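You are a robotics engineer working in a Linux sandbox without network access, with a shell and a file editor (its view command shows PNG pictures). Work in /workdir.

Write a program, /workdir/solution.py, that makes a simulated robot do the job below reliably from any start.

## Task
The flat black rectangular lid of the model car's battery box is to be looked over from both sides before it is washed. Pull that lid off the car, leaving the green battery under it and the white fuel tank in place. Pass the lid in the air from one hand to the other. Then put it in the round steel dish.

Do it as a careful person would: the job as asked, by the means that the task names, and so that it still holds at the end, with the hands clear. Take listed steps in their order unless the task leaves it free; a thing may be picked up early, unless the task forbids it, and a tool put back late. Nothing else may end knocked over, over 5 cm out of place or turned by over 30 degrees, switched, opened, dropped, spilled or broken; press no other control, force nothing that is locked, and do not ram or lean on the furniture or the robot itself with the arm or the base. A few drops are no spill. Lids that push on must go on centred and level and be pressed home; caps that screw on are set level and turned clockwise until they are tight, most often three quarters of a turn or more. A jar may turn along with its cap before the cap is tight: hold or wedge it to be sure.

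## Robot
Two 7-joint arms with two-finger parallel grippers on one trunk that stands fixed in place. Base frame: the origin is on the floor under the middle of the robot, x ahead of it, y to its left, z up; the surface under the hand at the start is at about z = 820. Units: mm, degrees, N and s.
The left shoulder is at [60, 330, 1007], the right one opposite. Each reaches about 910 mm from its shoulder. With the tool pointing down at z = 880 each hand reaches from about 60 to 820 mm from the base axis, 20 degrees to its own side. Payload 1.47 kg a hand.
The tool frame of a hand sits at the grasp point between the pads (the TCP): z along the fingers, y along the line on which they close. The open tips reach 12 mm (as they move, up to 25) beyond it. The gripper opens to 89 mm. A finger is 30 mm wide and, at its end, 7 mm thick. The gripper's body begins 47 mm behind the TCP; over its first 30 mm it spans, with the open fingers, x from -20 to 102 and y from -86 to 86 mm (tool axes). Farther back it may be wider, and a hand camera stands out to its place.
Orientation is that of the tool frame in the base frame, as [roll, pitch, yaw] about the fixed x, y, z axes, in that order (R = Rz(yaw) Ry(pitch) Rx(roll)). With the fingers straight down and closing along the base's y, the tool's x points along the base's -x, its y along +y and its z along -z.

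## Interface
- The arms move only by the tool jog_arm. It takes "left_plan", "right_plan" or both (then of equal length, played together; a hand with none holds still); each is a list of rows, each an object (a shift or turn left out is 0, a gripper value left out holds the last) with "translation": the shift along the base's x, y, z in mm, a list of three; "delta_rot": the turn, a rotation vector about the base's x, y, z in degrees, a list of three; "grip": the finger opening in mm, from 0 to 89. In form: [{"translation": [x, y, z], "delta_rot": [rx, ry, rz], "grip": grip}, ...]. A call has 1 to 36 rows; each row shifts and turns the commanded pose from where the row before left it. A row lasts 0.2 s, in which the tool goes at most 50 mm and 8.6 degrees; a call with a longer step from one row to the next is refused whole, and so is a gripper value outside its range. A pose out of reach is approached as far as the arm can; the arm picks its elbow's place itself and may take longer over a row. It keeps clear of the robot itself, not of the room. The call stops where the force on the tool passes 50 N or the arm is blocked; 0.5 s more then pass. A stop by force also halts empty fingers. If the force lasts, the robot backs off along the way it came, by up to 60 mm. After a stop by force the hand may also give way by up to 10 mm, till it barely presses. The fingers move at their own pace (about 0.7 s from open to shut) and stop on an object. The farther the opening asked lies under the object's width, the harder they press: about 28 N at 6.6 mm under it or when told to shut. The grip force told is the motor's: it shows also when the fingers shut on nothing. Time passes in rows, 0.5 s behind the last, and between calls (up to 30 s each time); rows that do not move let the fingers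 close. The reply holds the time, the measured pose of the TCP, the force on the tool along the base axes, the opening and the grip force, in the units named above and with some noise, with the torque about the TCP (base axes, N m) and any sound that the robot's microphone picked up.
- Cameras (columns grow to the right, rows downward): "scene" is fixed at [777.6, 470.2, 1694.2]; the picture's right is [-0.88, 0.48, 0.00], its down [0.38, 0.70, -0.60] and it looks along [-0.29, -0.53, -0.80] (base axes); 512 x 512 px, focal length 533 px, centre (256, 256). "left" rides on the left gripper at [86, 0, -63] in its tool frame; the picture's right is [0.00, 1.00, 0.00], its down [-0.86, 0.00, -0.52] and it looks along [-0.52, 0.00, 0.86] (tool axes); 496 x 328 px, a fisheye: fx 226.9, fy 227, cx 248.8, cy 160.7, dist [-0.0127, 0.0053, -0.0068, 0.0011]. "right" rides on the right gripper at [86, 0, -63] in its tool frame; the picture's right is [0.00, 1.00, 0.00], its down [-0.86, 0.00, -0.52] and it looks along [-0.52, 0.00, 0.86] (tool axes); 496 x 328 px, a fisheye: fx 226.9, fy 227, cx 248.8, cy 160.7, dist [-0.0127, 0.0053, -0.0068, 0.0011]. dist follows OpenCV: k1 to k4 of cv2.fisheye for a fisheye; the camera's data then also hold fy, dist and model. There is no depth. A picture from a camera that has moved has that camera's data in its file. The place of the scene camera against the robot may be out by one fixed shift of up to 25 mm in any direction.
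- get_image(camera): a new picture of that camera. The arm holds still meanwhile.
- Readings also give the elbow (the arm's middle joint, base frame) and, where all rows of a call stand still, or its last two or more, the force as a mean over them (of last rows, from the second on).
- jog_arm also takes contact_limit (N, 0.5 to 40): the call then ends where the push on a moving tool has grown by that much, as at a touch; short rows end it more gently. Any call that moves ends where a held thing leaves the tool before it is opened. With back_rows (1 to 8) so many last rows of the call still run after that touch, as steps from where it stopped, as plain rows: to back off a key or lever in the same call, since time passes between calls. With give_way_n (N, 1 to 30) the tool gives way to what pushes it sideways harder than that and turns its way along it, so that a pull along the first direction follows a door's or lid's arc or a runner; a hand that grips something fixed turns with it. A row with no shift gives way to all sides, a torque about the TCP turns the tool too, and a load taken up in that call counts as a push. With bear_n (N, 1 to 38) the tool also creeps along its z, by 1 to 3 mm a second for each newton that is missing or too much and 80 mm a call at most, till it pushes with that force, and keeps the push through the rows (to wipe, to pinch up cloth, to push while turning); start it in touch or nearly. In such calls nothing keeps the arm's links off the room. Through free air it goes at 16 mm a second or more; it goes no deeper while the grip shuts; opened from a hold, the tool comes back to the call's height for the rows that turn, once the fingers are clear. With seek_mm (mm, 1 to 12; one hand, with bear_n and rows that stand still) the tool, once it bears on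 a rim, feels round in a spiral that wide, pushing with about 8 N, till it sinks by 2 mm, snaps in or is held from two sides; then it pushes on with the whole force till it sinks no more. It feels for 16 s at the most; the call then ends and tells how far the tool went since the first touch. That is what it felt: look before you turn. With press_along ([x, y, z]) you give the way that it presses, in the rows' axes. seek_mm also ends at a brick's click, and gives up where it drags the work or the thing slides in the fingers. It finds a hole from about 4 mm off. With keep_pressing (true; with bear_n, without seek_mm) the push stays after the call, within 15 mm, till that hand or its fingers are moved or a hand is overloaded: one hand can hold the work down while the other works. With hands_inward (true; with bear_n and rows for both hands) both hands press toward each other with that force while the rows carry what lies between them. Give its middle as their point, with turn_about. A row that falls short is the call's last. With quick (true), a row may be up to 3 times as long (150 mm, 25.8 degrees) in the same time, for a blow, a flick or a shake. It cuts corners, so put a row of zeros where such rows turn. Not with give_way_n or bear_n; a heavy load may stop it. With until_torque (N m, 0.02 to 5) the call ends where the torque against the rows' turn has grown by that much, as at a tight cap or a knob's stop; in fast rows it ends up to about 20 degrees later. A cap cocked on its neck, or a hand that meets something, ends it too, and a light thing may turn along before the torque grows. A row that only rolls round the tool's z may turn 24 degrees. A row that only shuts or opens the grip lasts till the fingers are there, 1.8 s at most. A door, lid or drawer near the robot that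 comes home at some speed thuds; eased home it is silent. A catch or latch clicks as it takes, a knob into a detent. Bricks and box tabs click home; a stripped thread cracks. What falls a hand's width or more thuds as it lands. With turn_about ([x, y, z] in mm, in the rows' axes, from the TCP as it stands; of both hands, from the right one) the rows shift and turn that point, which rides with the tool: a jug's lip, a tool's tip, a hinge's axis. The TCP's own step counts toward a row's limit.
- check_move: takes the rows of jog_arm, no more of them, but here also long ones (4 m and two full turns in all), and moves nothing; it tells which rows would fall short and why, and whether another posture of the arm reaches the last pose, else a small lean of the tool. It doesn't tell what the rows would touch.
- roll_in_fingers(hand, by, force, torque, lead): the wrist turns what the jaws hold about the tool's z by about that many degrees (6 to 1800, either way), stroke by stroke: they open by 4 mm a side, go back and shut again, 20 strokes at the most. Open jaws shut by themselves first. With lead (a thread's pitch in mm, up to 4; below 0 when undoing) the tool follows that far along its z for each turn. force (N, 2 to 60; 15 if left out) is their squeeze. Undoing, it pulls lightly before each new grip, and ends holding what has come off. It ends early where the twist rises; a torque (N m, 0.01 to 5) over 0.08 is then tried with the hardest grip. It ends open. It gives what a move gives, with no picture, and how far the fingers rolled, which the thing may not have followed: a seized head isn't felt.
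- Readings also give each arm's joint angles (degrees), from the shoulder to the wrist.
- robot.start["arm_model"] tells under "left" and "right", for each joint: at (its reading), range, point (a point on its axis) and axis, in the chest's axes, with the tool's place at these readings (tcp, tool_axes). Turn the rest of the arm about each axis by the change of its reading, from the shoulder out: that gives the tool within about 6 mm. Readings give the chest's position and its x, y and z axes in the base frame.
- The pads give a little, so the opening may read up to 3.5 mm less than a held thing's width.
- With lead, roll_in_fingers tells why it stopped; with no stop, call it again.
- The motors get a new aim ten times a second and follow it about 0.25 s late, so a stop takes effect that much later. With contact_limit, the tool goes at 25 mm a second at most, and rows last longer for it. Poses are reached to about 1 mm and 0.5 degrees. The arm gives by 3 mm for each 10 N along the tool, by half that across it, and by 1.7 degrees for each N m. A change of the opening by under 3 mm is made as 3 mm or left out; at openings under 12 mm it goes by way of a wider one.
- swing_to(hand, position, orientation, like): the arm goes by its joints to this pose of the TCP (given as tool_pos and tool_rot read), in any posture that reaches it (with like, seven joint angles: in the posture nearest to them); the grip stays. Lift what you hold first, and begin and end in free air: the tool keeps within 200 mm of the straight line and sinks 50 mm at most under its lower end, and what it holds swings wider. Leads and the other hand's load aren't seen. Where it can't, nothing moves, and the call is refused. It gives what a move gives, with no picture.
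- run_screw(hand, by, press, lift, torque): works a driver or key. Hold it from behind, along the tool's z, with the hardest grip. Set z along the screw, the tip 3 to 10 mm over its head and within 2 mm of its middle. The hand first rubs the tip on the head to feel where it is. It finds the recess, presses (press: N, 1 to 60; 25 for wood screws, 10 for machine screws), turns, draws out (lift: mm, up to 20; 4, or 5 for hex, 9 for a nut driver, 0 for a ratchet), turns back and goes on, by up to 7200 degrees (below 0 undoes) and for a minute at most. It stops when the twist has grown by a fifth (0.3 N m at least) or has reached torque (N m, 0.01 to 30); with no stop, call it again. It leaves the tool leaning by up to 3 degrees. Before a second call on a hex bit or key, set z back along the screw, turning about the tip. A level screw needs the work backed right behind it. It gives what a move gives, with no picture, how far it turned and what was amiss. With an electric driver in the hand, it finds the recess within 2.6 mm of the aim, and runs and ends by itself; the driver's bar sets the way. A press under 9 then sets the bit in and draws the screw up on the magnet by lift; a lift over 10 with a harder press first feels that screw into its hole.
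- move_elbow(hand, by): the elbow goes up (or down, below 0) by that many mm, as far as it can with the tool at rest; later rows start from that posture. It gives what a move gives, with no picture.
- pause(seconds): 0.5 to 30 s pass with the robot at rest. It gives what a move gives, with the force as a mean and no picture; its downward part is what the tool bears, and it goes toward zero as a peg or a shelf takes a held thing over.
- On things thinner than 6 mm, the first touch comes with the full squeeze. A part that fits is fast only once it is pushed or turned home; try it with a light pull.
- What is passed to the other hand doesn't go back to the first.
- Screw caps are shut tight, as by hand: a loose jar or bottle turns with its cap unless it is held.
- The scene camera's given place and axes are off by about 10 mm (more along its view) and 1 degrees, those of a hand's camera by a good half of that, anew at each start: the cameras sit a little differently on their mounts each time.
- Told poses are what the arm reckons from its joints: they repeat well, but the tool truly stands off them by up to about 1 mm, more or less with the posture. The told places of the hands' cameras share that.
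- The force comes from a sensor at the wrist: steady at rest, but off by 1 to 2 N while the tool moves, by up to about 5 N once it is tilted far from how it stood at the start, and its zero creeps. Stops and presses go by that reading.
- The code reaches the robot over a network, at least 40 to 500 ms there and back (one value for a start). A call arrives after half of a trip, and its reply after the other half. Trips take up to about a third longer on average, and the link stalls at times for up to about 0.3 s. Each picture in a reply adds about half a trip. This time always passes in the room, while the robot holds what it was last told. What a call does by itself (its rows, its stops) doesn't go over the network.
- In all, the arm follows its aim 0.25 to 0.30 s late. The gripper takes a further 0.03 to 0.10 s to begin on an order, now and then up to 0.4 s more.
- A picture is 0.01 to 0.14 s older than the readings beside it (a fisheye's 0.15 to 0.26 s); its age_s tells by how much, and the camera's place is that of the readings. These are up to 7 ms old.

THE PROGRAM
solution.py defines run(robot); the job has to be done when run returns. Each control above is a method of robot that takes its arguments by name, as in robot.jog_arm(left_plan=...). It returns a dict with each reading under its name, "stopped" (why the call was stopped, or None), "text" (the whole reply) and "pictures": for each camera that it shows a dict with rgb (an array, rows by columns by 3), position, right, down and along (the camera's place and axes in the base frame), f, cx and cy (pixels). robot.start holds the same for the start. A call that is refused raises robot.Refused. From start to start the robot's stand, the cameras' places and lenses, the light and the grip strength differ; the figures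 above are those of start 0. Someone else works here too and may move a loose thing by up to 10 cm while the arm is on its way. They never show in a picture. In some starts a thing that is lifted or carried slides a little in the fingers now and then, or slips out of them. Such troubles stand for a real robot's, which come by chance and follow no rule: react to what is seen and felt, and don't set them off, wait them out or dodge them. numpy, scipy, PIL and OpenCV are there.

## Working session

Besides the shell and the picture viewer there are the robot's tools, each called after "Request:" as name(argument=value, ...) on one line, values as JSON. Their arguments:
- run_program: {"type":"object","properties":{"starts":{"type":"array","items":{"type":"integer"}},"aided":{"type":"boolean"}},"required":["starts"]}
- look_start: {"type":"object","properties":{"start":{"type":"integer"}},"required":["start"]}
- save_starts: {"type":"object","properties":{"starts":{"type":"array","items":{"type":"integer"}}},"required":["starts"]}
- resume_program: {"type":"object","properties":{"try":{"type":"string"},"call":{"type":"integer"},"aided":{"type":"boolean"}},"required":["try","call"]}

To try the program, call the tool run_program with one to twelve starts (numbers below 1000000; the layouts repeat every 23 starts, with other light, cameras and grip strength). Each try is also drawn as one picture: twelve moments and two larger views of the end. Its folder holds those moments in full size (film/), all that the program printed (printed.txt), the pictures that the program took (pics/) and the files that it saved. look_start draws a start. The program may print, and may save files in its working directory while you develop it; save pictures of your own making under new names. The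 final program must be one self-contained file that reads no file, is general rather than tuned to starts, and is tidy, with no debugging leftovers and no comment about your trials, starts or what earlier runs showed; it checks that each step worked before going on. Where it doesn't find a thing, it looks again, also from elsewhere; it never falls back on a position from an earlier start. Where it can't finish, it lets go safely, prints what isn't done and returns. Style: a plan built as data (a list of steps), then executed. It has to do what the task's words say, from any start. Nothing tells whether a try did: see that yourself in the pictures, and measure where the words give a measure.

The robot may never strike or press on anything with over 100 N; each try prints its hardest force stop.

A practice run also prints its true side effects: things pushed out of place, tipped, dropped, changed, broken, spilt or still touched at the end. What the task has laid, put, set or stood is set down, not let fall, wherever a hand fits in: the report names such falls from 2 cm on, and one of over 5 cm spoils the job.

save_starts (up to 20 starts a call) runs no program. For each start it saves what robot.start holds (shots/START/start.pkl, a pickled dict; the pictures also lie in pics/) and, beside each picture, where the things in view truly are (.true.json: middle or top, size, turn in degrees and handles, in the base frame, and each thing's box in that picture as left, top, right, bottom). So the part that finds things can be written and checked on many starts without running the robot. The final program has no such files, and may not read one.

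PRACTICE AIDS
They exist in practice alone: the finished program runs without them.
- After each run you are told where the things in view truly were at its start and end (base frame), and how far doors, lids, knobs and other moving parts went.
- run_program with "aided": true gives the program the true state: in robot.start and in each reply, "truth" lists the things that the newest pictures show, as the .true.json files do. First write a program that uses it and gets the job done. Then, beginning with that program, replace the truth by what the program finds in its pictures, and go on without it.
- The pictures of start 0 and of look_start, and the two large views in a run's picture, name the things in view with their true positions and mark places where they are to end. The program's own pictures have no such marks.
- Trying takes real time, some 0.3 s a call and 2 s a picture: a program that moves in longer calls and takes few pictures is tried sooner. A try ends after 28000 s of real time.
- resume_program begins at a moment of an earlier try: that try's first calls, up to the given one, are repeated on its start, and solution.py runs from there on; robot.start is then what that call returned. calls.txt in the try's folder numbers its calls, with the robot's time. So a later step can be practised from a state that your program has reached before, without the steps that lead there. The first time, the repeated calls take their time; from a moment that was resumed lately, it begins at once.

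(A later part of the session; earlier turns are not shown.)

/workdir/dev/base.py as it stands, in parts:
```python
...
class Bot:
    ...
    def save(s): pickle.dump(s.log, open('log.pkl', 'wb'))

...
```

View /workdir/runs/023_start103/film.png

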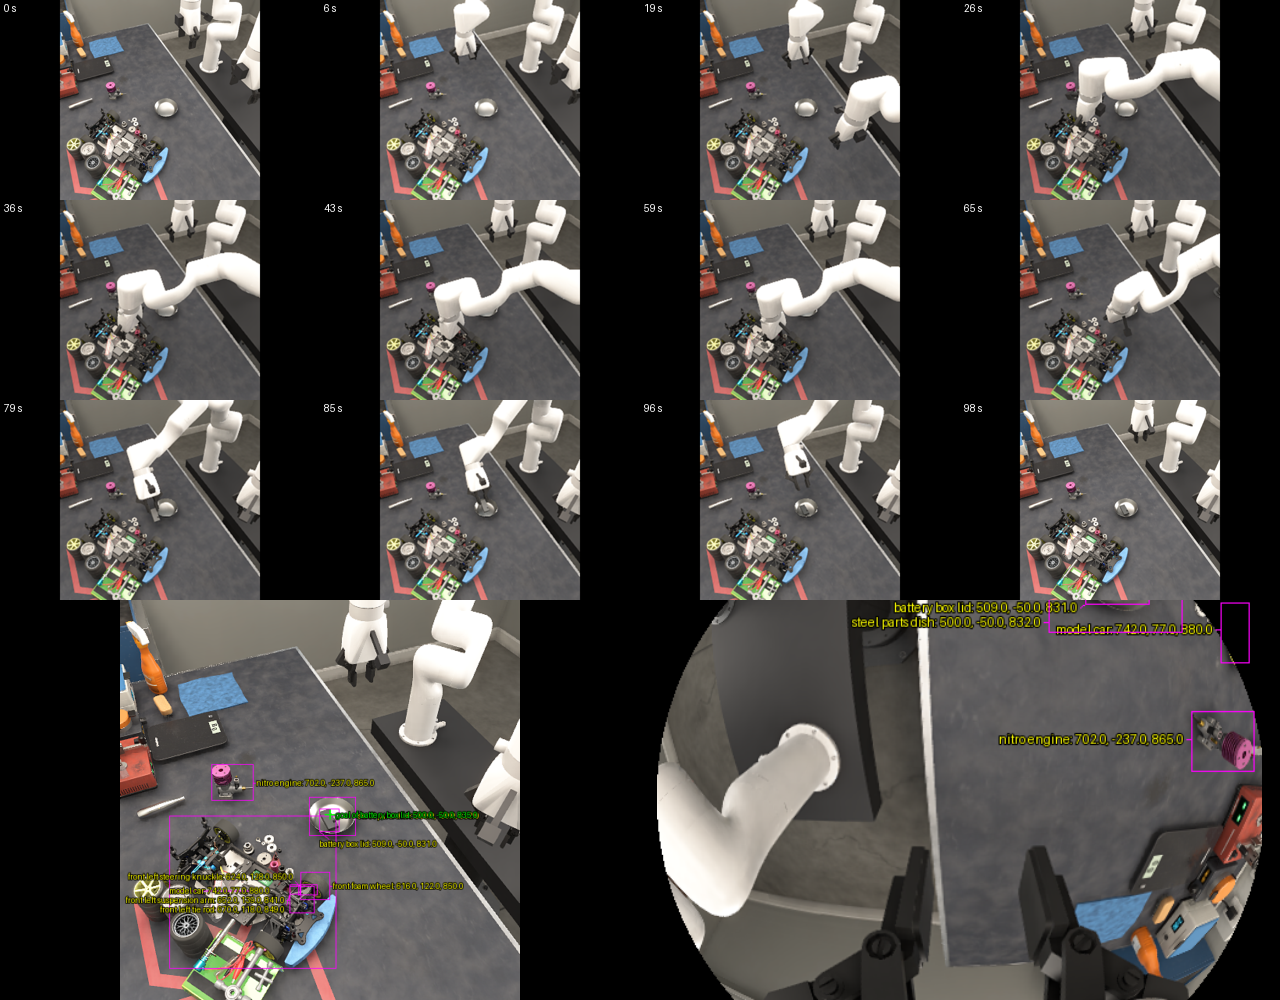

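Request:
run_program(starts=[114,115,116,117,118,119,120,121,122,123,124,125])

```text
start 114: the program ran to its end; ended at 115 s after 65 calls; force stops 0; side effects: none; picture: runs/024_start114/film.png
truly, at the start (base frame, mm): model car middle [741.0, 78.0, 880.0], turned -57.0 degrees; battery box lid middle [717.0, 60.0, 860.0], turned -57.0 degrees; steel parts dish middle [500.0, -50.0, 832.0], turned -90.0 degrees; front foam wheel middle [616.0, 123.0, 850.0], turned -57.0 degrees; front left steering knuckle middle [624.0, 128.0, 850.0], turned to -0.0 degrees (shut -18.0, open 18.0); front left suspension arm middle [652.0, 139.0, 841.0], turned to -0.0 degrees (shut 0.0, open 4.0)
truly, at the end (base frame, mm): model car middle [742.0, 77.0, 880.0], turned -57.0 degrees; battery box lid middle [495.0, -47.0, 831.0], turned -89.0 degrees; steel parts dish middle [500.0, -50.0, 832.0], turned -90.0 degrees; front foam wheel middle [616.0, 122.0, 850.0], turned -57.0 degrees; front left steering knuckle middle [624.0, 128.0, 850.0], turned to -0.1 degrees (shut -18.0, open 18.0); front left suspension arm middle [652.0, 139.0, 841.0], turned to -0.0 degrees (shut 0.0, open 4.0); front left tie rod middle [670.0, 118.0, 849.0], turned to 0.1 degrees (shut -20.0, open 20.0); nitro engine middle [702.0, -237.0, 865.0], turned -110.0 degrees
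truly, parts that move: front left steering knuckle turns from -18 (shut) to 18 (open) degrees: -0 at the start, -0.1 to -0 on the way, -0.1 at the end; front left suspension arm turns from 0 (shut) to 4 (open) degrees: -0 at the start, -0 to -0 on the way, -0 at the end; bench scale tare button slides from 0 (shut) to 2 (open) mm: -0 at the start, -0 to -0 on the way, -0 at the end; rear left suspension arm turns from 0 (shut) to 4 (open) degrees: -0 at the start, -0 to -0 on the way, -0 at the end; rear belt pulley turns from 0 (shut) to 360 (open) degrees: 1.9 at the start, 1.9 to 1.9 on the way, 1.9 at the end; front left tie rod turns from -20 (shut) to 20 (open) degrees: 0 at the start, 0 to 0.1 on the way, 0.1 at the end; front right suspension arm turns from 0 (shut) to 4 (open) degrees: -0 at the start, -0 to -0 on the way, -0 at the end; front right tie rod turns from -20 (shut) to 20 (open) degrees: 0 at the start, 0 to 0 on the way, 0 at the end
Done: the lid lies in the dish.

start 115: the program ran to its end; ended at 100 s after 68 calls; force stops 0; side effects: none; picture: runs/024_start115/film.png
truly, at the start (base frame, mm): model car middle [691.0, 78.0, 880.0], turned -57.0 degrees; battery box lid middle [667.0, 60.0, 860.0], turned -57.0 degrees; steel parts dish middle [450.0, -50.0, 832.0], turned -90.0 degrees; front foam wheel middle [566.0, 123.0, 850.0], turned -57.0 degrees; front left steering knuckle middle [574.0, 128.0, 850.0], turned to -0.0 degrees (shut -18.0, open 18.0); front left suspension arm middle [602.0, 139.0, 841.0], turned to -0.0 degrees (shut 0.0, open 4.0)
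truly, at the end (base frame, mm): model car middle [692.0, 77.0, 880.0], turned -57.0 degrees; battery box lid middle [449.0, -56.0, 831.0], turned -89.0 degrees; steel parts dish middle [450.0, -50.0, 832.0], turned -90.0 degrees; front foam wheel middle [566.0, 122.0, 850.0], turned -57.0 degrees; front left steering knuckle middle [574.0, 128.0, 850.0], turned to -0.1 degrees (shut -18.0, open 18.0); front left suspension arm middle [602.0, 138.0, 841.0], turned to -0.0 degrees (shut 0.0, open 4.0); front left tie rod middle [620.0, 118.0, 849.0], turned to 0.1 degrees (shut -20.0, open 20.0); nitro engine middle [652.0, -237.0, 865.0], turned -110.0 degrees; front belt pulley middle [621.0, 87.0, 842.0], turned to 1.8 degrees (shut 0.0, open 360.0); exhaust coupler middle [605.0, 65.0, 833.0], turned -90.0 degrees; front right suspension arm middle [675.0, 186.0, 841.0], turned to -0.0 degrees (shut 0.0, open 4.0); front right steering knuckle middle [693.0, 205.0, 850.0], turned to -0.1 degrees (shut -18.0, open 18.0); exhaust coupler middle [617.0, 50.0, 833.0], turned -90.0 degrees; front right tie rod middle [688.0, 163.0, 849.0], turned to 0.1 degrees (shut -20.0, open 20.0); clutch shoe middle [617.0, -54.0, 822.0], turned -51.0 degrees; front foam wheel middle [701.0, 210.0, 850.0], turned -57.0 degrees
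truly, parts that move: front left steering knuckle turns from -18 (shut) to 18 (open) degrees: -0 at the start, -0.1 to -0 on the way, -0.1 at the end; front left suspension arm turns from 0 (shut) to 4 (open) degrees: -0 at the start, -0 to -0 on the way, -0 at the end; bench scale tare button slides from 0 (shut) to 2 (open) mm: -0 at the start, -0 to -0 on the way, -0 at the end; rear left suspension arm turns from 0 (shut) to 4 (open) degrees: -0 at the start, -0 to -0 on the way, -0 at the end; rear belt pulley turns from 0 (shut) to 360 (open) degrees: 1.9 at the start, 1.9 to 1.9 on the way, 1.9 at the end; rear left axle turns from 0 (shut) to 360 (open) degrees: -1 at the start, -1 to -1 on the way, -1 at the end; front right suspension arm turns from 0 (shut) to 4 (open) degrees: -0 at the start, -0 to -0 on the way, -0 at the end; front left tie rod turns from -20 (shut) to 20 (open) degrees: 0 at the start, 0 to 0.1 on the way, 0.1 at the end
Done: the lid lies in the dish.

start 116: the program ran to its end; ended at 91 s after 65 calls; force stops 0; side effects: none; picture: runs/024_start116/film.png
truly, at the start (base frame, mm): model car middle [741.0, 128.0, 880.0], turned -57.0 degrees; battery box lid middle [717.0, 111.0, 860.0], turned -57.0 degrees; steel parts dish middle [500.0, 0.0, 832.0], turned -90.0 degrees; front foam wheel middle [616.0, 173.0, 850.0], turned -57.0 degrees; front left steering knuckle middle [624.0, 178.0, 850.0], turned to -0.0 degrees (shut -18.0, open 18.0)
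truly, at the end (base frame, mm): model car middle [742.0, 128.0, 880.0], turned -57.0 degrees; battery box lid middle [502.0, 5.0, 831.0], turned -89.0 degrees; steel parts dish middle [500.0, 0.0, 832.0], turned -90.0 degrees; front foam wheel middle [616.0, 173.0, 850.0], turned -57.0 degrees; front left steering knuckle middle [624.0, 178.0, 850.0], turned to -0.1 degrees (shut -18.0, open 18.0); front left suspension arm middle [652.0, 189.0, 841.0], turned to -0.0 degrees (shut 0.0, open 4.0); front left tie rod middle [670.0, 168.0, 849.0], turned to 0.1 degrees (shut -20.0, open 20.0); exhaust coupler middle [655.0, 115.0, 833.0], turned -90.0 degrees; front belt pulley middle [671.0, 137.0, 842.0], turned to 2.0 degrees (shut 0.0, open 360.0); exhaust coupler middle [667.0, 100.0, 833.0], turned -90.0 degrees
truly, parts that move: front left steering knuckle turns from -18 (shut) to 18 (open) degrees: -0 at the start, -0.1 to -0 on the way, -0.1 at the end; bench scale tare button slides from 0 (shut) to 2 (open) mm: -0 at the start, -0 to -0 on the way, -0 at the end; rear left suspension arm turns from 0 (shut) to 4 (open) degrees: -0 at the start, -0 to -0 on the way, -0 at the end; rear belt pulley turns from 0 (shut) to 360 (open) degrees: 1.9 at the start, 1.9 to 1.9 on the way, 1.9 at the end; front left suspension arm turns from 0 (shut) to 4 (open) degrees: -0 at the start, -0 to -0 on the way, -0 at the end; front left tie rod turns from -20 (shut) to 20 (open) degrees: 0 at the start, 0 to 0.1 on the way, 0.1 at the end; front right suspension arm turns from 0 (shut) to 4 (open) degrees: -0 at the start, -0 to -0 on the way, -0 at the end; front belt pulley turns from 0 (shut) to 360 (open) degrees: 1.4 at the start, 1.4 to 2.2 on the way, 2 at the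 end
Done: the lid lies in the dish.

start 117: the program ran to its end; ended at 109 s after 65 calls; force stops 0; side effects: none; picture: runs/024_start117/film.png
truly, at the start (base frame, mm): model car middle [741.0, 78.0, 880.0], turned -57.0 degrees; battery box lid middle [717.0, 60.0, 860.0], turned -57.0 degrees; steel parts dish middle [500.0, -50.0, 832.0], turned -90.0 degrees; front foam wheel middle [616.0, 123.0, 850.0], turned -57.0 degrees; front left steering knuckle middle [624.0, 128.0, 850.0], turned to -0.0 degrees (shut -18.0, open 18.0); front left suspension arm middle [652.0, 139.0, 841.0], turned to -0.0 degrees (shut 0.0, open 4.0); front left tie rod middle [670.0, 118.0, 849.0], turned to 0.0 degrees (shut -20.0, open 20.0); front belt pulley middle [671.0, 87.0, 842.0], turned to 1.4 degrees (shut 0.0, open 360.0); exhaust coupler middle [655.0, 65.0, 833.0], turned -90.0 degrees; clutch shoe middle [667.0, -54.0, 822.0], turned -51.0 degrees; pinion gear middle [654.0, -11.0, 824.0], turned -90.0 degrees; front right suspension arm middle [725.0, 186.0, 841.0], turned to -0.0 degrees (shut 0.0, open 4.0); exhaust coupler middle [667.0, 50.0, 833.0], turned -90.0 degrees; clutch shoe middle [669.0, -28.0, 822.0], turned -54.0 degrees; front right tie rod middle [738.0, 163.0, 849.0], turned to 0.0 degrees (shut -20.0, open 20.0); cup washer middle [683.0, -49.0, 821.0], turned -90.0 degrees
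truly, at the end (base frame, mm): model car middle [742.0, 77.0, 880.0], turned -57.0 degrees; battery box lid middle [498.0, -49.0, 831.0], turned -90.0 degrees; steel parts dish middle [500.0, -50.0, 832.0], turned -90.0 degrees; front foam wheel middle [616.0, 122.0, 850.0], turned -57.0 degrees; front left steering knuckle middle [624.0, 128.0, 850.0], turned to -0.1 degrees (shut -18.0, open 18.0); front left suspension arm middle [652.0, 138.0, 841.0], turned to -0.0 degrees (shut 0.0, open 4.0); front left tie rod middle [670.0, 118.0, 849.0], turned to 0.1 degrees (shut -20.0, open 20.0); nitro engine middle [702.0, -237.0, 865.0], turned -110.0 degrees
truly, parts that move: front left steering knuckle turns from -18 (shut) to 18 (open) degrees: -0 at the start, -0.1 to -0 on the way, -0.1 at the end; front left suspension arm turns from 0 (shut) to 4 (open) degrees: -0 at the start, -0 to -0 on the way, -0 at the end; front left tie rod turns from -20 (shut) to 20 (open) degrees: 0 at the start, 0 to 0.1 on the way, 0.1 at the end; front belt pulley turns from 0 (shut) to 360 (open) degrees: 1.4 at the start, 1.4 to 2.7 on the way, 2 at the end; front right suspension arm turns from 0 (shut) to 4 (open) degrees: -0 at the start, -0 to -0 on the way, -0 at the end; front right tie rod turns from -20 (shut) to 20 (open) degrees: 0 at the start, 0 to 0 on the way, 0 at the end; rear left suspension arm turns from 0 (shut) to 4 (open) degrees: -0 at the start, -0 to -0 on the way, -0 at the end; front right steering knuckle turns from -18 (shut) to 18 (open) degrees: -0 at the start, -0 to -0 on the way, -0 at the end
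Done: the lid lies in the dish.

start 118: the program ran to its end; ended at 100 s after 65 calls; force stops 0; side effects: none; picture: runs/024_start118/film.png
truly, at the start (base frame, mm): model car middle [691.0, 78.0, 880.0], turned -57.0 degrees; battery box lid middle [667.0, 60.0, 860.0], turned -57.0 degrees; steel parts dish middle [450.0, -50.0, 832.0], turned -90.0 degrees; clutch shoe middle [617.0, -54.0, 822.0], turned -51.0 degrees; pinion gear middle [604.0, -11.0, 824.0], turned -90.0 degrees; clutch shoe middle [619.0, -28.0, 822.0], turned -54.0 degrees; clutch nut middle [619.0, 4.0, 830.0], turned -80.0 degrees; nitro engine middle [652.0, -237.0, 865.0], turned -110.0 degrees; front foam wheel middle [566.0, 123.0, 850.0], turned -57.0 degrees; front left steering knuckle middle [574.0, 128.0, 850.0], turned to -0.0 degrees (shut -18.0, open 18.0); exhaust coupler middle [605.0, 65.0, 833.0], turned -90.0 degrees; exhaust coupler middle [617.0, 50.0, 833.0], turned -90.0 degrees; exhaust coupler middle [631.0, 33.0, 833.0], turned -90.0 degrees; flywheel middle [645.0, -4.0, 826.0], turned -54.0 degrees; clutch bell middle [672.0, -42.0, 833.0], turned -90.0 degrees; front belt pulley middle [621.0, 87.0, 842.0], turned to 1.4 degrees (shut 0.0, open 360.0)
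truly, at the end (base frame, mm): model car middle [692.0, 77.0, 880.0], turned -57.0 degrees; battery box lid middle [447.0, -47.0, 831.0], turned -89.0 degrees; steel parts dish middle [450.0, -50.0, 832.0], turned -90.0 degrees; front foam wheel middle [566.0, 123.0, 850.0], turned -57.0 degrees; front left steering knuckle middle [574.0, 128.0, 850.0], turned to -0.1 degrees (shut -18.0, open 18.0); front left suspension arm middle [602.0, 139.0, 841.0], turned to -0.0 degrees (shut 0.0, open 4.0); front left tie rod middle [620.0, 118.0, 849.0], turned to 0.1 degrees (shut -20.0, open 20.0); nitro engine middle [652.0, -237.0, 865.0], turned -110.0 degrees; front belt pulley middle [621.0, 87.0, 842.0], turned to 1.9 degrees (shut 0.0, open 360.0); exhaust coupler middle [605.0, 65.0, 833.0], turned -90.0 degrees; front right suspension arm middle [675.0, 186.0, 841.0], turned to -0.0 degrees (shut 0.0, open 4.0); front right steering knuckle middle [693.0, 205.0, 850.0], turned to -0.1 degrees (shut -18.0, open 18.0); exhaust coupler middle [617.0, 50.0, 833.0], turned -90.0 degrees; front right tie rod middle [689.0, 163.0, 849.0], turned to 0.1 degrees (shut -20.0, open 20.0); clutch shoe middle [617.0, -54.0, 822.0], turned -51.0 degrees; front foam wheel middle [701.0, 210.0, 850.0], turned -57.0 degrees
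truly, parts that move: front left steering knuckle turns from -18 (shut) to 18 (open) degrees: -0 at the start, -0.1 to -0 on the way, -0.1 at the end; front belt pulley turns from 0 (shut) to 360 (open) degrees: 1.4 at the start, 1.4 to 2.1 on the way, 1.9 at the end; bench scale tare button slides from 0 (shut) to 2 (open) mm: -0 at the start, -0 to -0 on the way, -0 at the end; rear left suspension arm turns from 0 (shut) to 4 (open) degrees: -0 at the start, -0 to -0 on the way, -0 at the end; rear belt pulley turns from 0 (shut) to 360 (open) degrees: 1.9 at the start, 1.9 to 1.9 on the way, 1.9 at the end; front left suspension arm turns from 0 (shut) to 4 (open) degrees: -0 at the start, -0 to -0 on the way, -0 at the end; front right suspension arm turns from 0 (shut) to 4 (open) degrees: -0 at the start, -0 to -0 on the way, -0 at the end; front left tie rod turns from -20 (shut) to 20 (open) degrees: 0 at the start, 0 to 0.1 on the way, 0.1 at the end
Done: the lid lies in the dish.

start 119: the program ran to its end; ended at 90 s after 65 calls; force stops 0; side effects: none; picture: runs/024_start119/film.png
truly, at the start (base frame, mm): model car middle [741.0, 128.0, 880.0], turned -57.0 degrees; battery box lid middle [717.0, 111.0, 860.0], turned -57.0 degrees; steel parts dish middle [500.0, 0.0, 832.0], turned -90.0 degrees; clutch shoe middle [667.0, -4.0, 822.0], turned -51.0 degrees; pinion gear middle [654.0, 39.0, 824.0], turned -90.0 degrees; clutch shoe middle [669.0, 23.0, 822.0], turned -54.0 degrees; nitro engine middle [702.0, -187.0, 865.0], turned -110.0 degrees; cup washer middle [683.0, 1.0, 821.0], turned -90.0 degrees
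truly, at the end (base frame, mm): model car middle [742.0, 128.0, 880.0], turned -57.0 degrees; battery box lid middle [498.0, -2.0, 831.0], turned -89.0 degrees; steel parts dish middle [500.0, 0.0, 832.0], turned -90.0 degrees; front foam wheel middle [616.0, 173.0, 850.0], turned -57.0 degrees; front left steering knuckle middle [624.0, 178.0, 850.0], turned to -0.1 degrees (shut -18.0, open 18.0); front left suspension arm middle [652.0, 189.0, 841.0], turned to -0.0 degrees (shut 0.0, open 4.0); front left tie rod middle [670.0, 168.0, 849.0], turned to 0.1 degrees (shut -20.0, open 20.0); exhaust coupler middle [655.0, 115.0, 833.0], turned -90.0 degrees; front belt pulley middle [671.0, 137.0, 842.0], turned to 2.0 degrees (shut 0.0, open 360.0); exhaust coupler middle [667.0, 100.0, 833.0], turned -90.0 degrees
truly, parts that move: bench scale tare button slides from 0 (shut) to 2 (open) mm: -0 at the start, -0 to -0 on the way, -0 at the end; rear left suspension arm turns from 0 (shut) to 4 (open) degrees: -0 at the start, -0 to -0 on the way, -0 at the end; rear belt pulley turns from 0 (shut) to 360 (open) degrees: 1.9 at the start, 1.9 to 1.9 on the way, 1.9 at the end; front left suspension arm turns from 0 (shut) to 4 (open) degrees: -0 at the start, -0 to -0 on the way, -0 at the end; front left tie rod turns from -20 (shut) to 20 (open) degrees: 0 at the start, 0 to 0.1 on the way, 0.1 at the end; front right suspension arm turns from 0 (shut) to 4 (open) degrees: -0 at the start, -0 to -0 on the way, -0 at the end; front belt pulley turns from 0 (shut) to 360 (open) degrees: 1.4 at the start, 1.2 to 2.6 on the way, 2 at the end; front right steering knuckle turns from -18 (shut) to 18 (open) degrees: -0 at the start, -0 to -0 on the way, -0 at the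 end
Done: the lid lies in the dish.

start 120: the program ran to its end; ended at 96 s after 65 calls; force stops 0; side effects: none; picture: runs/024_start120/film.png
truly, at the start (base frame, mm): model car middle [741.0, 78.0, 880.0], turned -57.0 degrees; battery box lid middle [717.0, 61.0, 860.0], turned -57.0 degrees; steel parts dish middle [500.0, -50.0, 832.0], turned -90.0 degrees; front foam wheel middle [616.0, 123.0, 850.0], turned -57.0 degrees; front left steering knuckle middle [624.0, 128.0, 850.0], turned to -0.0 degrees (shut -18.0, open 18.0); front left suspension arm middle [652.0, 139.0, 841.0], turned to -0.0 degrees (shut 0.0, open 4.0)
truly, at the end (base frame, mm): model car middle [742.0, 77.0, 880.0], turned -57.0 degrees; battery box lid middle [497.0, -45.0, 831.0], turned -90.0 degrees; steel parts dish middle [500.0, -49.0, 832.0], turned -90.0 degrees; front foam wheel middle [616.0, 123.0, 850.0], turned -57.0 degrees; front left steering knuckle middle [624.0, 128.0, 850.0], turned to -0.0 degrees (shut -18.0, open 18.0); front left suspension arm middle [652.0, 139.0, 841.0], turned to -0.0 degrees (shut 0.0, open 4.0); front left tie rod middle [670.0, 118.0, 849.0], turned to 0.0 degrees (shut -20.0, open 20.0); nitro engine middle [702.0, -237.0, 865.0], turned -110.0 degrees
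truly, parts that move: front left steering knuckle turns from -18 (shut) to 18 (open) degrees: -0 at the start, -0 to -0 on the way, -0 at the end; front left suspension arm turns from 0 (shut) to 4 (open) degrees: -0 at the start, -0 to -0 on the way, -0 at the end; bench scale tare button slides from 0 (shut) to 2 (open) mm: -0 at the start, -0 to -0 on the way, -0 at the end; rear left suspension arm turns from 0 (shut) to 4 (open) degrees: -0 at the start, -0 to -0 on the way, -0 at the end; rear belt pulley turns from 0 (shut) to 360 (open) degrees: 1.9 at the start, 1.9 to 1.9 on the way, 1.9 at the end; front left tie rod turns from -20 (shut) to 20 (open) degrees: 0 at the start, 0 to 0 on the way, 0 at the end; front right suspension arm turns from 0 (shut) to 4 (open) degrees: -0 at the start, -0 to -0 on the way, -0 at the end; front right tie rod turns from -20 (shut) to 20 (open) degrees: 0 at the start, 0 to 0 on the way, 0 at the end
Done: the lid lies in the dish.

start 121: the program ran to its end; ended at 128 s after 90 calls; force stops 0; side effects: none; picture: runs/024_start121/film.png
truly, at the start (base frame, mm): model car middle [691.0, 78.0, 880.0], turned -57.0 degrees; battery box lid middle [667.0, 61.0, 860.0], turned -57.0 degrees; steel parts dish middle [450.0, -50.0, 832.0], turned -90.0 degrees; front foam wheel middle [566.0, 123.0, 850.0], turned -57.0 degrees; front left steering knuckle middle [574.0, 128.0, 850.0], turned to -0.0 degrees (shut -18.0, open 18.0); pinion gear middle [604.0, -11.0, 824.0], turned -90.0 degrees; clutch shoe middle [617.0, -54.0, 822.0], turned -51.0 degrees; clutch shoe middle [619.0, -27.0, 822.0], turned -54.0 degrees; clutch nut middle [619.0, 5.0, 830.0], turned -80.0 degrees;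 front left suspension arm middle [602.0, 139.0, 841.0], turned to -0.0 degrees (shut 0.0, open 4.0); exhaust coupler middle [605.0, 65.0, 833.0], turned -90.0 degrees; exhaust coupler middle [617.0, 50.0, 833.0], turned -90.0 degrees; exhaust coupler middle [631.0, 33.0, 833.0], turned -90.0 degrees; front left tie rod middle [620.0, 118.0, 849.0], turned to 0.0 degrees (shut -20.0, open 20.0); front belt pulley middle [621.0, 87.0, 842.0], turned to 1.4 degrees (shut 0.0, open 360.0); flywheel middle [645.0, -3.0, 826.0], turned -54.0 degrees
truly, at the end (base frame, mm): model car middle [692.0, 77.0, 880.0], turned -57.0 degrees; battery box lid middle [448.0, -49.0, 831.0], turned -89.0 degrees; steel parts dish middle [450.0, -50.0, 832.0], turned -90.0 degrees; front foam wheel middle [567.0, 123.0, 850.0], turned -57.0 degrees; front left steering knuckle middle [575.0, 128.0, 850.0], turned to -0.1 degrees (shut -18.0, open 18.0); front left suspension arm middle [602.0, 139.0, 841.0], turned to -0.0 degrees (shut 0.0, open 4.0); front left tie rod middle [620.0, 118.0, 849.0], turned to 0.1 degrees (shut -20.0, open 20.0); nitro engine middle [652.0, -237.0, 865.0], turned -110.0 degrees; front belt pulley middle [621.0, 87.0, 842.0], turned to 2.4 degrees (shut 0.0, open 360.0); exhaust coupler middle [605.0, 65.0, 833.0], turned -90.0 degrees; front right suspension arm middle [675.0, 186.0, 841.0], turned to -0.0 degrees (shut 0.0, open 4.0); exhaust coupler middle [617.0, 50.0, 833.0], turned -90.0 degrees; front right steering knuckle middle [693.0, 205.0, 850.0], turned to -0.1 degrees (shut -18.0, open 18.0); front right tie rod middle [689.0, 163.0, 849.0], turned to 0.1 degrees (shut -20.0, open 20.0); clutch shoe middle [617.0, -54.0, 822.0], turned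 -51.0 degrees; front foam wheel middle [701.0, 210.0, 850.0], turned -57.0 degrees
truly, parts that move: front left steering knuckle turns from -18 (shut) to 18 (open) degrees: -0 at the start, -0.1 to -0 on the way, -0.1 at the end; front left suspension arm turns from 0 (shut) to 4 (open) degrees: -0 at the start, -0 to -0 on the way, -0 at the end; front left tie rod turns from -20 (shut) to 20 (open) degrees: 0 at the start, 0 to 0.1 on the way, 0.1 at the end; front belt pulley turns from 0 (shut) to 360 (open) degrees: 1.4 at the start, 1.3 to 3.2 on the way, 2.4 at the end; bench scale tare button slides from 0 (shut) to 2 (open) mm: -0 at the start, -0 to -0 on the way, -0 at the end; rear left suspension arm turns from 0 (shut) to 4 (open) degrees: -0 at the start, -0 to -0 on the way, -0 at the end; rear belt pulley turns from 0 (shut) to 360 (open) degrees: 1.9 at the start, 1.8 to 1.9 on the way, 1.8 at the end; rear left axle turns from 0 (shut) to 360 (open) degrees: -1 at the start, -1 to -0.9 on the way, -0.9 at the end
Trying to pull the lid off the car: the lid left the left hand
Done: the lid lies in the dish.

start 122: the program ran to its end; ended at 103 s after 65 calls; force stops 0; side effects: none; picture: runs/024_start122/film.png
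truly, at the start (base frame, mm): model car middle [741.0, 128.0, 880.0], turned -57.0 degrees; battery box lid middle [717.0, 111.0, 860.0], turned -57.0 degrees; steel parts dish middle [500.0, 0.0, 832.0], turned -90.0 degrees; front foam wheel middle [616.0, 173.0, 850.0], turned -57.0 degrees; front left steering knuckle middle [624.0, 178.0, 850.0], turned to -0.0 degrees (shut -18.0, open 18.0); front left suspension arm middle [652.0, 189.0, 841.0], turned to -0.0 degrees (shut 0.0, open 4.0)
truly, at the end (base frame, mm): model car middle [742.0, 128.0, 880.0], turned -57.0 degrees; battery box lid middle [496.0, -5.0, 831.0], turned -90.0 degrees; steel parts dish middle [500.0, 0.0, 832.0], turned -90.0 degrees; front foam wheel middle [616.0, 173.0, 850.0], turned -57.0 degrees; front left steering knuckle middle [624.0, 178.0, 850.0], turned to -0.1 degrees (shut -18.0, open 18.0); front left suspension arm middle [652.0, 189.0, 841.0], turned to -0.0 degrees (shut 0.0, open 4.0); front left tie rod middle [670.0, 168.0, 849.0], turned to 0.1 degrees (shut -20.0, open 20.0); exhaust coupler middle [655.0, 115.0, 833.0], turned -90.0 degrees; front belt pulley middle [671.0, 137.0, 842.0], turned to 2.0 degrees (shut 0.0, open 360.0); exhaust coupler middle [667.0, 100.0, 833.0], turned -90.0 degrees
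truly, parts that move: front left steering knuckle turns from -18 (shut) to 18 (open) degrees: -0 at the start, -0.1 to -0 on the way, -0.1 at the end; front left suspension arm turns from 0 (shut) to 4 (open) degrees: -0 at the start, -0 to -0 on the way, -0 at the end; bench scale tare button slides from 0 (shut) to 2 (open) mm: -0 at the start, -0 to -0 on the way, -0 at the end; rear left suspension arm turns from 0 (shut) to 4 (open) degrees: -0 at the start, -0 to -0 on the way, -0 at the end; rear belt pulley turns from 0 (shut) to 360 (open) degrees: 1.9 at the start, 1.9 to 1.9 on the way, 1.9 at the end; front left tie rod turns from -20 (shut) to 20 (open) degrees: 0 at the start, 0 to 0.1 on the way, 0.1 at the end; front right suspension arm turns from 0 (shut) to 4 (open) degrees: -0 at the start, -0 to -0 on the way, -0 at the end; front belt pulley turns from 0 (shut) to 360 (open) degrees: 1.4 at the start, 1.4 to 2.2 on the way, 2 at the end
Done: the lid lies in the dish.

start 123: the program ran to its end; ended at 96 s after 65 calls; force stops 0; side effects: none; picture: runs/024_start123/film.png
truly, at the start (base frame, mm): model car middle [741.0, 78.0, 880.0], turned -57.0 degrees; battery box lid middle [717.0, 60.0, 860.0], turned -57.0 degrees; steel parts dish middle [500.0, -50.0, 832.0], turned -90.0 degrees; clutch shoe middle [667.0, -54.0, 822.0], turned -51.0 degrees; front foam wheel middle [616.0, 123.0, 850.0], turned -57.0 degrees
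truly, at the end (base frame, mm): model car middle [742.0, 77.0, 880.0], turned -57.0 degrees; battery box lid middle [499.0, -45.0, 831.0], turned -88.0 degrees; steel parts dish middle [500.0, -50.0, 832.0], turned -90.0 degrees; front foam wheel middle [616.0, 123.0, 850.0], turned -57.0 degrees; front left steering knuckle middle [624.0, 128.0, 850.0], turned to -0.1 degrees (shut -18.0, open 18.0); front left suspension arm middle [652.0, 139.0, 841.0], turned to -0.0 degrees (shut 0.0, open 4.0); front left tie rod middle [670.0, 118.0, 849.0], turned to 0.1 degrees (shut -20.0, open 20.0); nitro engine middle [702.0, -237.0, 865.0], turned -110.0 degrees
truly, parts that move: rear left suspension arm turns from 0 (shut) to 4 (open) degrees: -0 at the start, -0 to -0 on the way, -0 at the end; rear belt pulley turns from 0 (shut) to 360 (open) degrees: 1.9 at the start, 1.9 to 1.9 on the way, 1.9 at the end; front belt pulley turns from 0 (shut) to 360 (open) degrees: 1.4 at the start, 1.4 to 2.4 on the way, 1.7 at the end; front left suspension arm turns from 0 (shut) to 4 (open) degrees: -0 at the start, -0 to -0 on the way, -0 at the end; front left tie rod turns from -20 (shut) to 20 (open) degrees: 0 at the start, 0 to 0.1 on the way, 0.1 at the end; front right suspension arm turns from 0 (shut) to 4 (open) degrees: -0 at the start, -0 to -0 on the way, -0 at the end; front right steering knuckle turns from -18 (shut) to 18 (open) degrees: -0 at the start, -0 to -0 on the way, -0 at the end; front right tie rod turns from -20 (shut) to 20 (open) degrees: 0 at the start, 0 to 0 on the way, 0 at the end
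Done: the lid lies in the dish.

start 124: the program ran to its end; ended at 93 s after 65 calls; force stops 0; side effects: none; picture: runs/024_start124/film.png
truly, at the start (base frame, mm): model car middle [691.0, 78.0, 880.0], turned -57.0 degrees; battery box lid middle [667.0, 61.0, 860.0], turned -57.0 degrees; steel parts dish middle [450.0, -50.0, 832.0], turned -90.0 degrees; front foam wheel middle [566.0, 123.0, 850.0], turned -57.0 degrees; pinion gear middle [604.0, -11.0, 824.0], turned -90.0 degrees; clutch shoe middle [617.0, -54.0, 822.0], turned -51.0 degrees; front left steering knuckle middle [574.0, 128.0, 850.0], turned to -0.0 degrees (shut -18.0, open 18.0); clutch shoe middle [619.0, -27.0, 822.0], turned -54.0 degrees; clutch nut middle [619.0, 5.0, 830.0], turned -80.0 degrees; nitro engine middle [652.0, -237.0, 865.0], turned -110.0 degrees; exhaust coupler middle [605.0, 65.0, 833.0], turned -90.0 degrees; exhaust coupler middle [617.0, 50.0, 833.0], turned -90.0 degrees; exhaust coupler middle [631.0, 33.0, 833.0], turned -90.0 degrees; front left suspension arm middle [602.0, 139.0, 841.0], turned to -0.0 degrees (shut 0.0, open 4.0); flywheel middle [645.0, -3.0, 826.0], turned -54.0 degrees; clutch bell middle [672.0, -42.0, 833.0], turned -90.0 degrees
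truly, at the end (base frame, mm): model car middle [692.0, 78.0, 880.0], turned -57.0 degrees; battery box lid middle [450.0, -51.0, 831.0], turned -89.0 degrees; steel parts dish middle [450.0, -50.0, 832.0], turned -90.0 degrees; front foam wheel middle [566.0, 123.0, 850.0], turned -57.0 degrees; front left steering knuckle middle [574.0, 128.0, 850.0], turned to -0.1 degrees (shut -18.0, open 18.0); front left suspension arm middle [602.0, 139.0, 841.0], turned to -0.0 degrees (shut 0.0, open 4.0); front left tie rod middle [620.0, 118.0, 849.0], turned to 0.1 degrees (shut -20.0, open 20.0); nitro engine middle [652.0, -237.0, 865.0], turned -110.0 degrees; front belt pulley middle [621.0, 87.0, 842.0], turned to 1.5 degrees (shut 0.0, open 360.0); exhaust coupler middle [605.0, 65.0, 833.0], turned -90.0 degrees; front right suspension arm middle [675.0, 186.0, 841.0], turned to -0.0 degrees (shut 0.0, open 4.0); front right steering knuckle middle [693.0, 206.0, 850.0], turned to -0.1 degrees (shut -18.0, open 18.0); exhaust coupler middle [617.0, 50.0, 833.0], turned -90.0 degrees; front right tie rod middle [688.0, 163.0, 849.0], turned to 0.1 degrees (shut -20.0, open 20.0); clutch shoe middle [617.0, -54.0, 822.0], turned -51.0 degrees; front foam wheel middle [701.0, 211.0, 850.0], turned -57.0 degrees
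truly, parts that move: front left steering knuckle turns from -18 (shut) to 18 (open) degrees: -0 at the start, -0.1 to -0 on the way, -0.1 at the end; front left suspension arm turns from 0 (shut) to 4 (open) degrees: -0 at the start, -0 to -0 on the way, -0 at the end; bench scale tare button slides from 0 (shut) to 2 (open) mm: -0 at the start, -0 to -0 on the way, -0 at the end; rear left suspension arm turns from 0 (shut) to 4 (open) degrees: -0 at the start, -0 to -0 on the way, -0 at the end; rear belt pulley turns from 0 (shut) to 360 (open) degrees: 1.9 at the start, 1.9 to 1.9 on the way, 1.9 at the end; rear left axle turns from 0 (shut) to 360 (open) degrees: -1 at the start, -1 to -1 on the way, -1 at the end; front right suspension arm turns from 0 (shut) to 4 (open) degrees: -0 at the start, -0 to -0 on the way, -0 at the end; front left tie rod turns from -20 (shut) to 20 (open) degrees: 0 at the start, 0 to 0.1 on the way, 0.1 at the end
Done: the lid lies in the dish.

start 125: the program ran to its end; ended at 93 s after 65 calls; force stops 0; side effects: none; picture: runs/024_start125/film.png
truly, at the start (base frame, mm): model car middle [741.0, 128.0, 880.0], turned -57.0 degrees; battery box lid middle [717.0, 111.0, 860.0], turned -57.0 degrees; steel parts dish middle [500.0, 0.0, 832.0], turned -90.0 degrees; front foam wheel middle [616.0, 173.0, 850.0], turned -57.0 degrees; front left steering knuckle middle [624.0, 178.0, 850.0], turned to -0.0 degrees (shut -18.0, open 18.0); front left suspension arm middle [652.0, 189.0, 841.0], turned to -0.0 degrees (shut 0.0, open 4.0); front left tie rod middle [670.0, 168.0, 849.0], turned to 0.0 degrees (shut -20.0, open 20.0); exhaust coupler middle [655.0, 115.0, 833.0], turned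 -90.0 degrees; front belt pulley middle [671.0, 137.0, 842.0], turned to 1.4 degrees (shut 0.0, open 360.0); exhaust coupler middle [667.0, 100.0, 833.0], turned -90.0 degrees
truly, at the end (base frame, mm): model car middle [742.0, 127.0, 880.0], turned -57.0 degrees; battery box lid middle [504.0, -1.0, 831.0], turned -89.0 degrees; steel parts dish middle [500.0, 0.0, 832.0], turned -90.0 degrees; front foam wheel middle [616.0, 172.0, 850.0], turned -57.0 degrees; front left steering knuckle middle [624.0, 178.0, 850.0], turned to -0.1 degrees (shut -18.0, open 18.0); front left suspension arm middle [652.0, 189.0, 841.0], turned to -0.0 degrees (shut 0.0, open 4.0); front left tie rod middle [670.0, 168.0, 849.0], turned to 0.1 degrees (shut -20.0, open 20.0); exhaust coupler middle [655.0, 115.0, 833.0], turned -90.0 degrees; front belt pulley middle [671.0, 137.0, 842.0], turned to 2.1 degrees (shut 0.0, open 360.0); exhaust coupler middle [667.0, 100.0, 833.0], turned -90.0 degrees; nitro engine middle [702.0, -187.0, 865.0], turned -110.0 degrees
truly, parts that move: front left steering knuckle turns from -18 (shut) to 18 (open) degrees: -0 at the start, -0.1 to -0 on the way, -0.1 at the end; front left suspension arm turns from 0 (shut) to 4 (open) degrees: -0 at the start, -0 to -0 on the way, -0 at the end; front left tie rod turns from -20 (shut) to 20 (open) degrees: 0 at the start, 0 to 0.1 on the way, 0.1 at the end; front belt pulley turns from 0 (shut) to 360 (open) degrees: 1.4 at the start, 1.4 to 2.2 on the way, 2.1 at the end; bench scale tare button slides from 0 (shut) to 2 (open) mm: -0 at the start, -0 to -0 on the way, -0 at the end; rear left suspension arm turns from 0 (shut) to 4 (open) degrees: -0 at the start, -0 to -0 on the way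, -0 at the end; front right suspension arm turns from 0 (shut) to 4 (open) degrees: -0 at the start, -0 to -0 on the way, -0 at the end; front right steering knuckle turns from -18 (shut) to 18 (open) degrees: -0 at the start, -0 to -0 on the way, -0 at the end
Done: the lid lies in the dish.
```

```bash
cd /workdir; ls runs/024_start121/film runs/024_start121/pics | head -60; for s in 114 115 116 117 118 119 120 122 123 124 125; do echo $s $(ls runs/024_start$s/film); done
```

```text
runs/024_start121/film:
00_0s.png
01_13s.png
02_24s.png
03_34s.png
04_47s.png
05_60s.png
06_73s.png
07_84s.png
08_99s.png
09_105s.png
10_121s.png
11_128s.png

runs/024_start121/pics:
000_left.json
000_left.png
000_right.json
000_right.png
000_scene.json
000_scene.png
001_left.json
001_left.png
002_left.json
002_left.png
005_right.json
005_right.png
009_right.json
009_right.png
012_right.json
012_right.png
016_left.json
016_left.png
019_left.json
019_left.png
023_left.json
023_left.png
029_left.json
029_left.png
033_left.json
033_left.png
037_left.json
037_left.png
048_left.json
048_left.png
051_left.json
051_left.png
054_left.json
054_left.png
059_left.json
059_left.png
062_left.json
062_left.png
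066_left.json
066_left.png
099_right.json
099_right.png
106_right.json
106_right.png
114 00_0s.png 01_12s.png 02_17s.png 03_30s.png 04_35s.png 05_54s.png 06_62s.png 07_80s.png 08_86s.png 09_98s.png 10_105s.png 11_115s.png
115 00_0s.png 01_5s.png 02_19s.png 03_27s.png 04_38s.png 05_45s.png 06_61s.png 07_67s.png 08_81s.png 09_87s.png 10_98s.png 11_100s.png
116 00_0s.png 01_6s.png 02_19s.png 03_25s.png 04_34s.png 05_42s.png 06_56s.png 07_62s.png 08_68s.png 09_75s.png 10_89s.png 11_91s.png
117 00_0s.png 01_12s.png 02_17s.png 03_28s.png 04_33s.png 05_52s.png 06_59s.png 07_75s.png 08_82s.png 09_93s.png 10_100s.png 11_109s.png
118 00_0s.png 01_5s.png 02_20s.png 03_27s.png 04_39s.png 05_47s.png 06_62s.png 07_69s.png 08_80s.png 09_86s.png 10_98s.png 11_100s.png
119 00_0s.png 01_6s.png 02_19s.png 03_25s.png 04_32s.png 05_39s.png 06_54s.png 07_61s.png 08_67s.png 09_74s.png 10_90s.png 11_90s.png
120 00_0s.png 01_5s.png 02_19s.png 03_26s.png 04_36s.png 05_43s.png 06_58s.png 07_65s.png 08_71s.png 09_79s.png 10_93s.png 11_96s.png
122 00_0s.png 01_5s.png 02_16s.png 03_22s.png 04_39s.png 05_47s.png 06_63s.png 07_70s.png 08_82s.png 09_87s.png 10_100s.png 11_103s.png
123 00_0s.png 01_5s.png 02_19s.png 03_25s.png 04_35s.png 05_43s.png 06_59s.png 07_66s.png 08_72s.png 09_80s.png 10_94s.png 11_96s.png
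124 00_0s.png 01_6s.png 02_18s.png 03_25s.png 04_34s.png 05_41s.png 06_57s.png 07_63s.png 08_69s.png 09_77s.png 10_91s.png 11_93s.png
125 00_0s.png 01_6s.png 02_19s.png 03_24s.png 04_34s.png 05_41s.png 06_56s.png 07_62s.png 08_69s.png 09_76s.png 10_90s.png 11_93s.png
```

View /workdir/runs/024_start121/film.png

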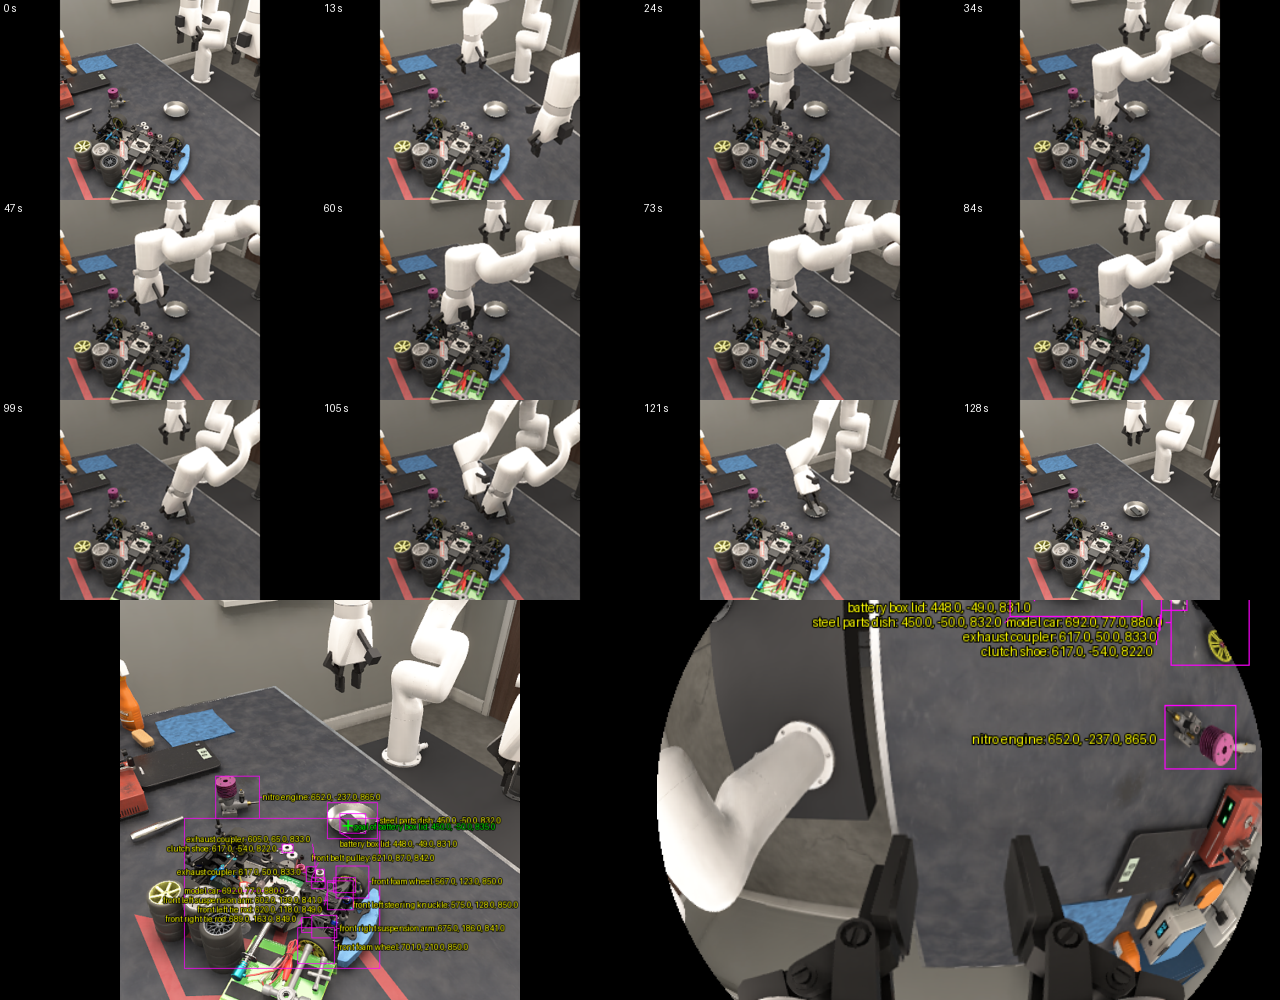

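```bash
cd /workdir && python - <<'E'
from PIL import Image
def crop(p,box,size=(480,480)):
    im=Image.open(p).convert('RGB'); 
    s=im.size[0]/512
    return im.crop([int(b*s) for b in box]).resize(size,Image.LANCZOS)
a=crop('runs/024_start123/film/08_72s.png',(190,170,390,370))
b=crop('runs/024_start123/film/11_96s.png',(70,270,230,430))
import glob
c=Image.open(sorted(glob.glob('runs/024_start123/pics/*_right.png'))[-1]).convert('RGB').crop((90,0,410,320)).resize((480,480),Image.LANCZOS)
o=Image.new('RGB',(1440,480))
for i,m in enumerate((a,b,c)): o.paste(m,(480*i,0))
o.save('dev/final_check.png')
E
```

```text
(no output)
```

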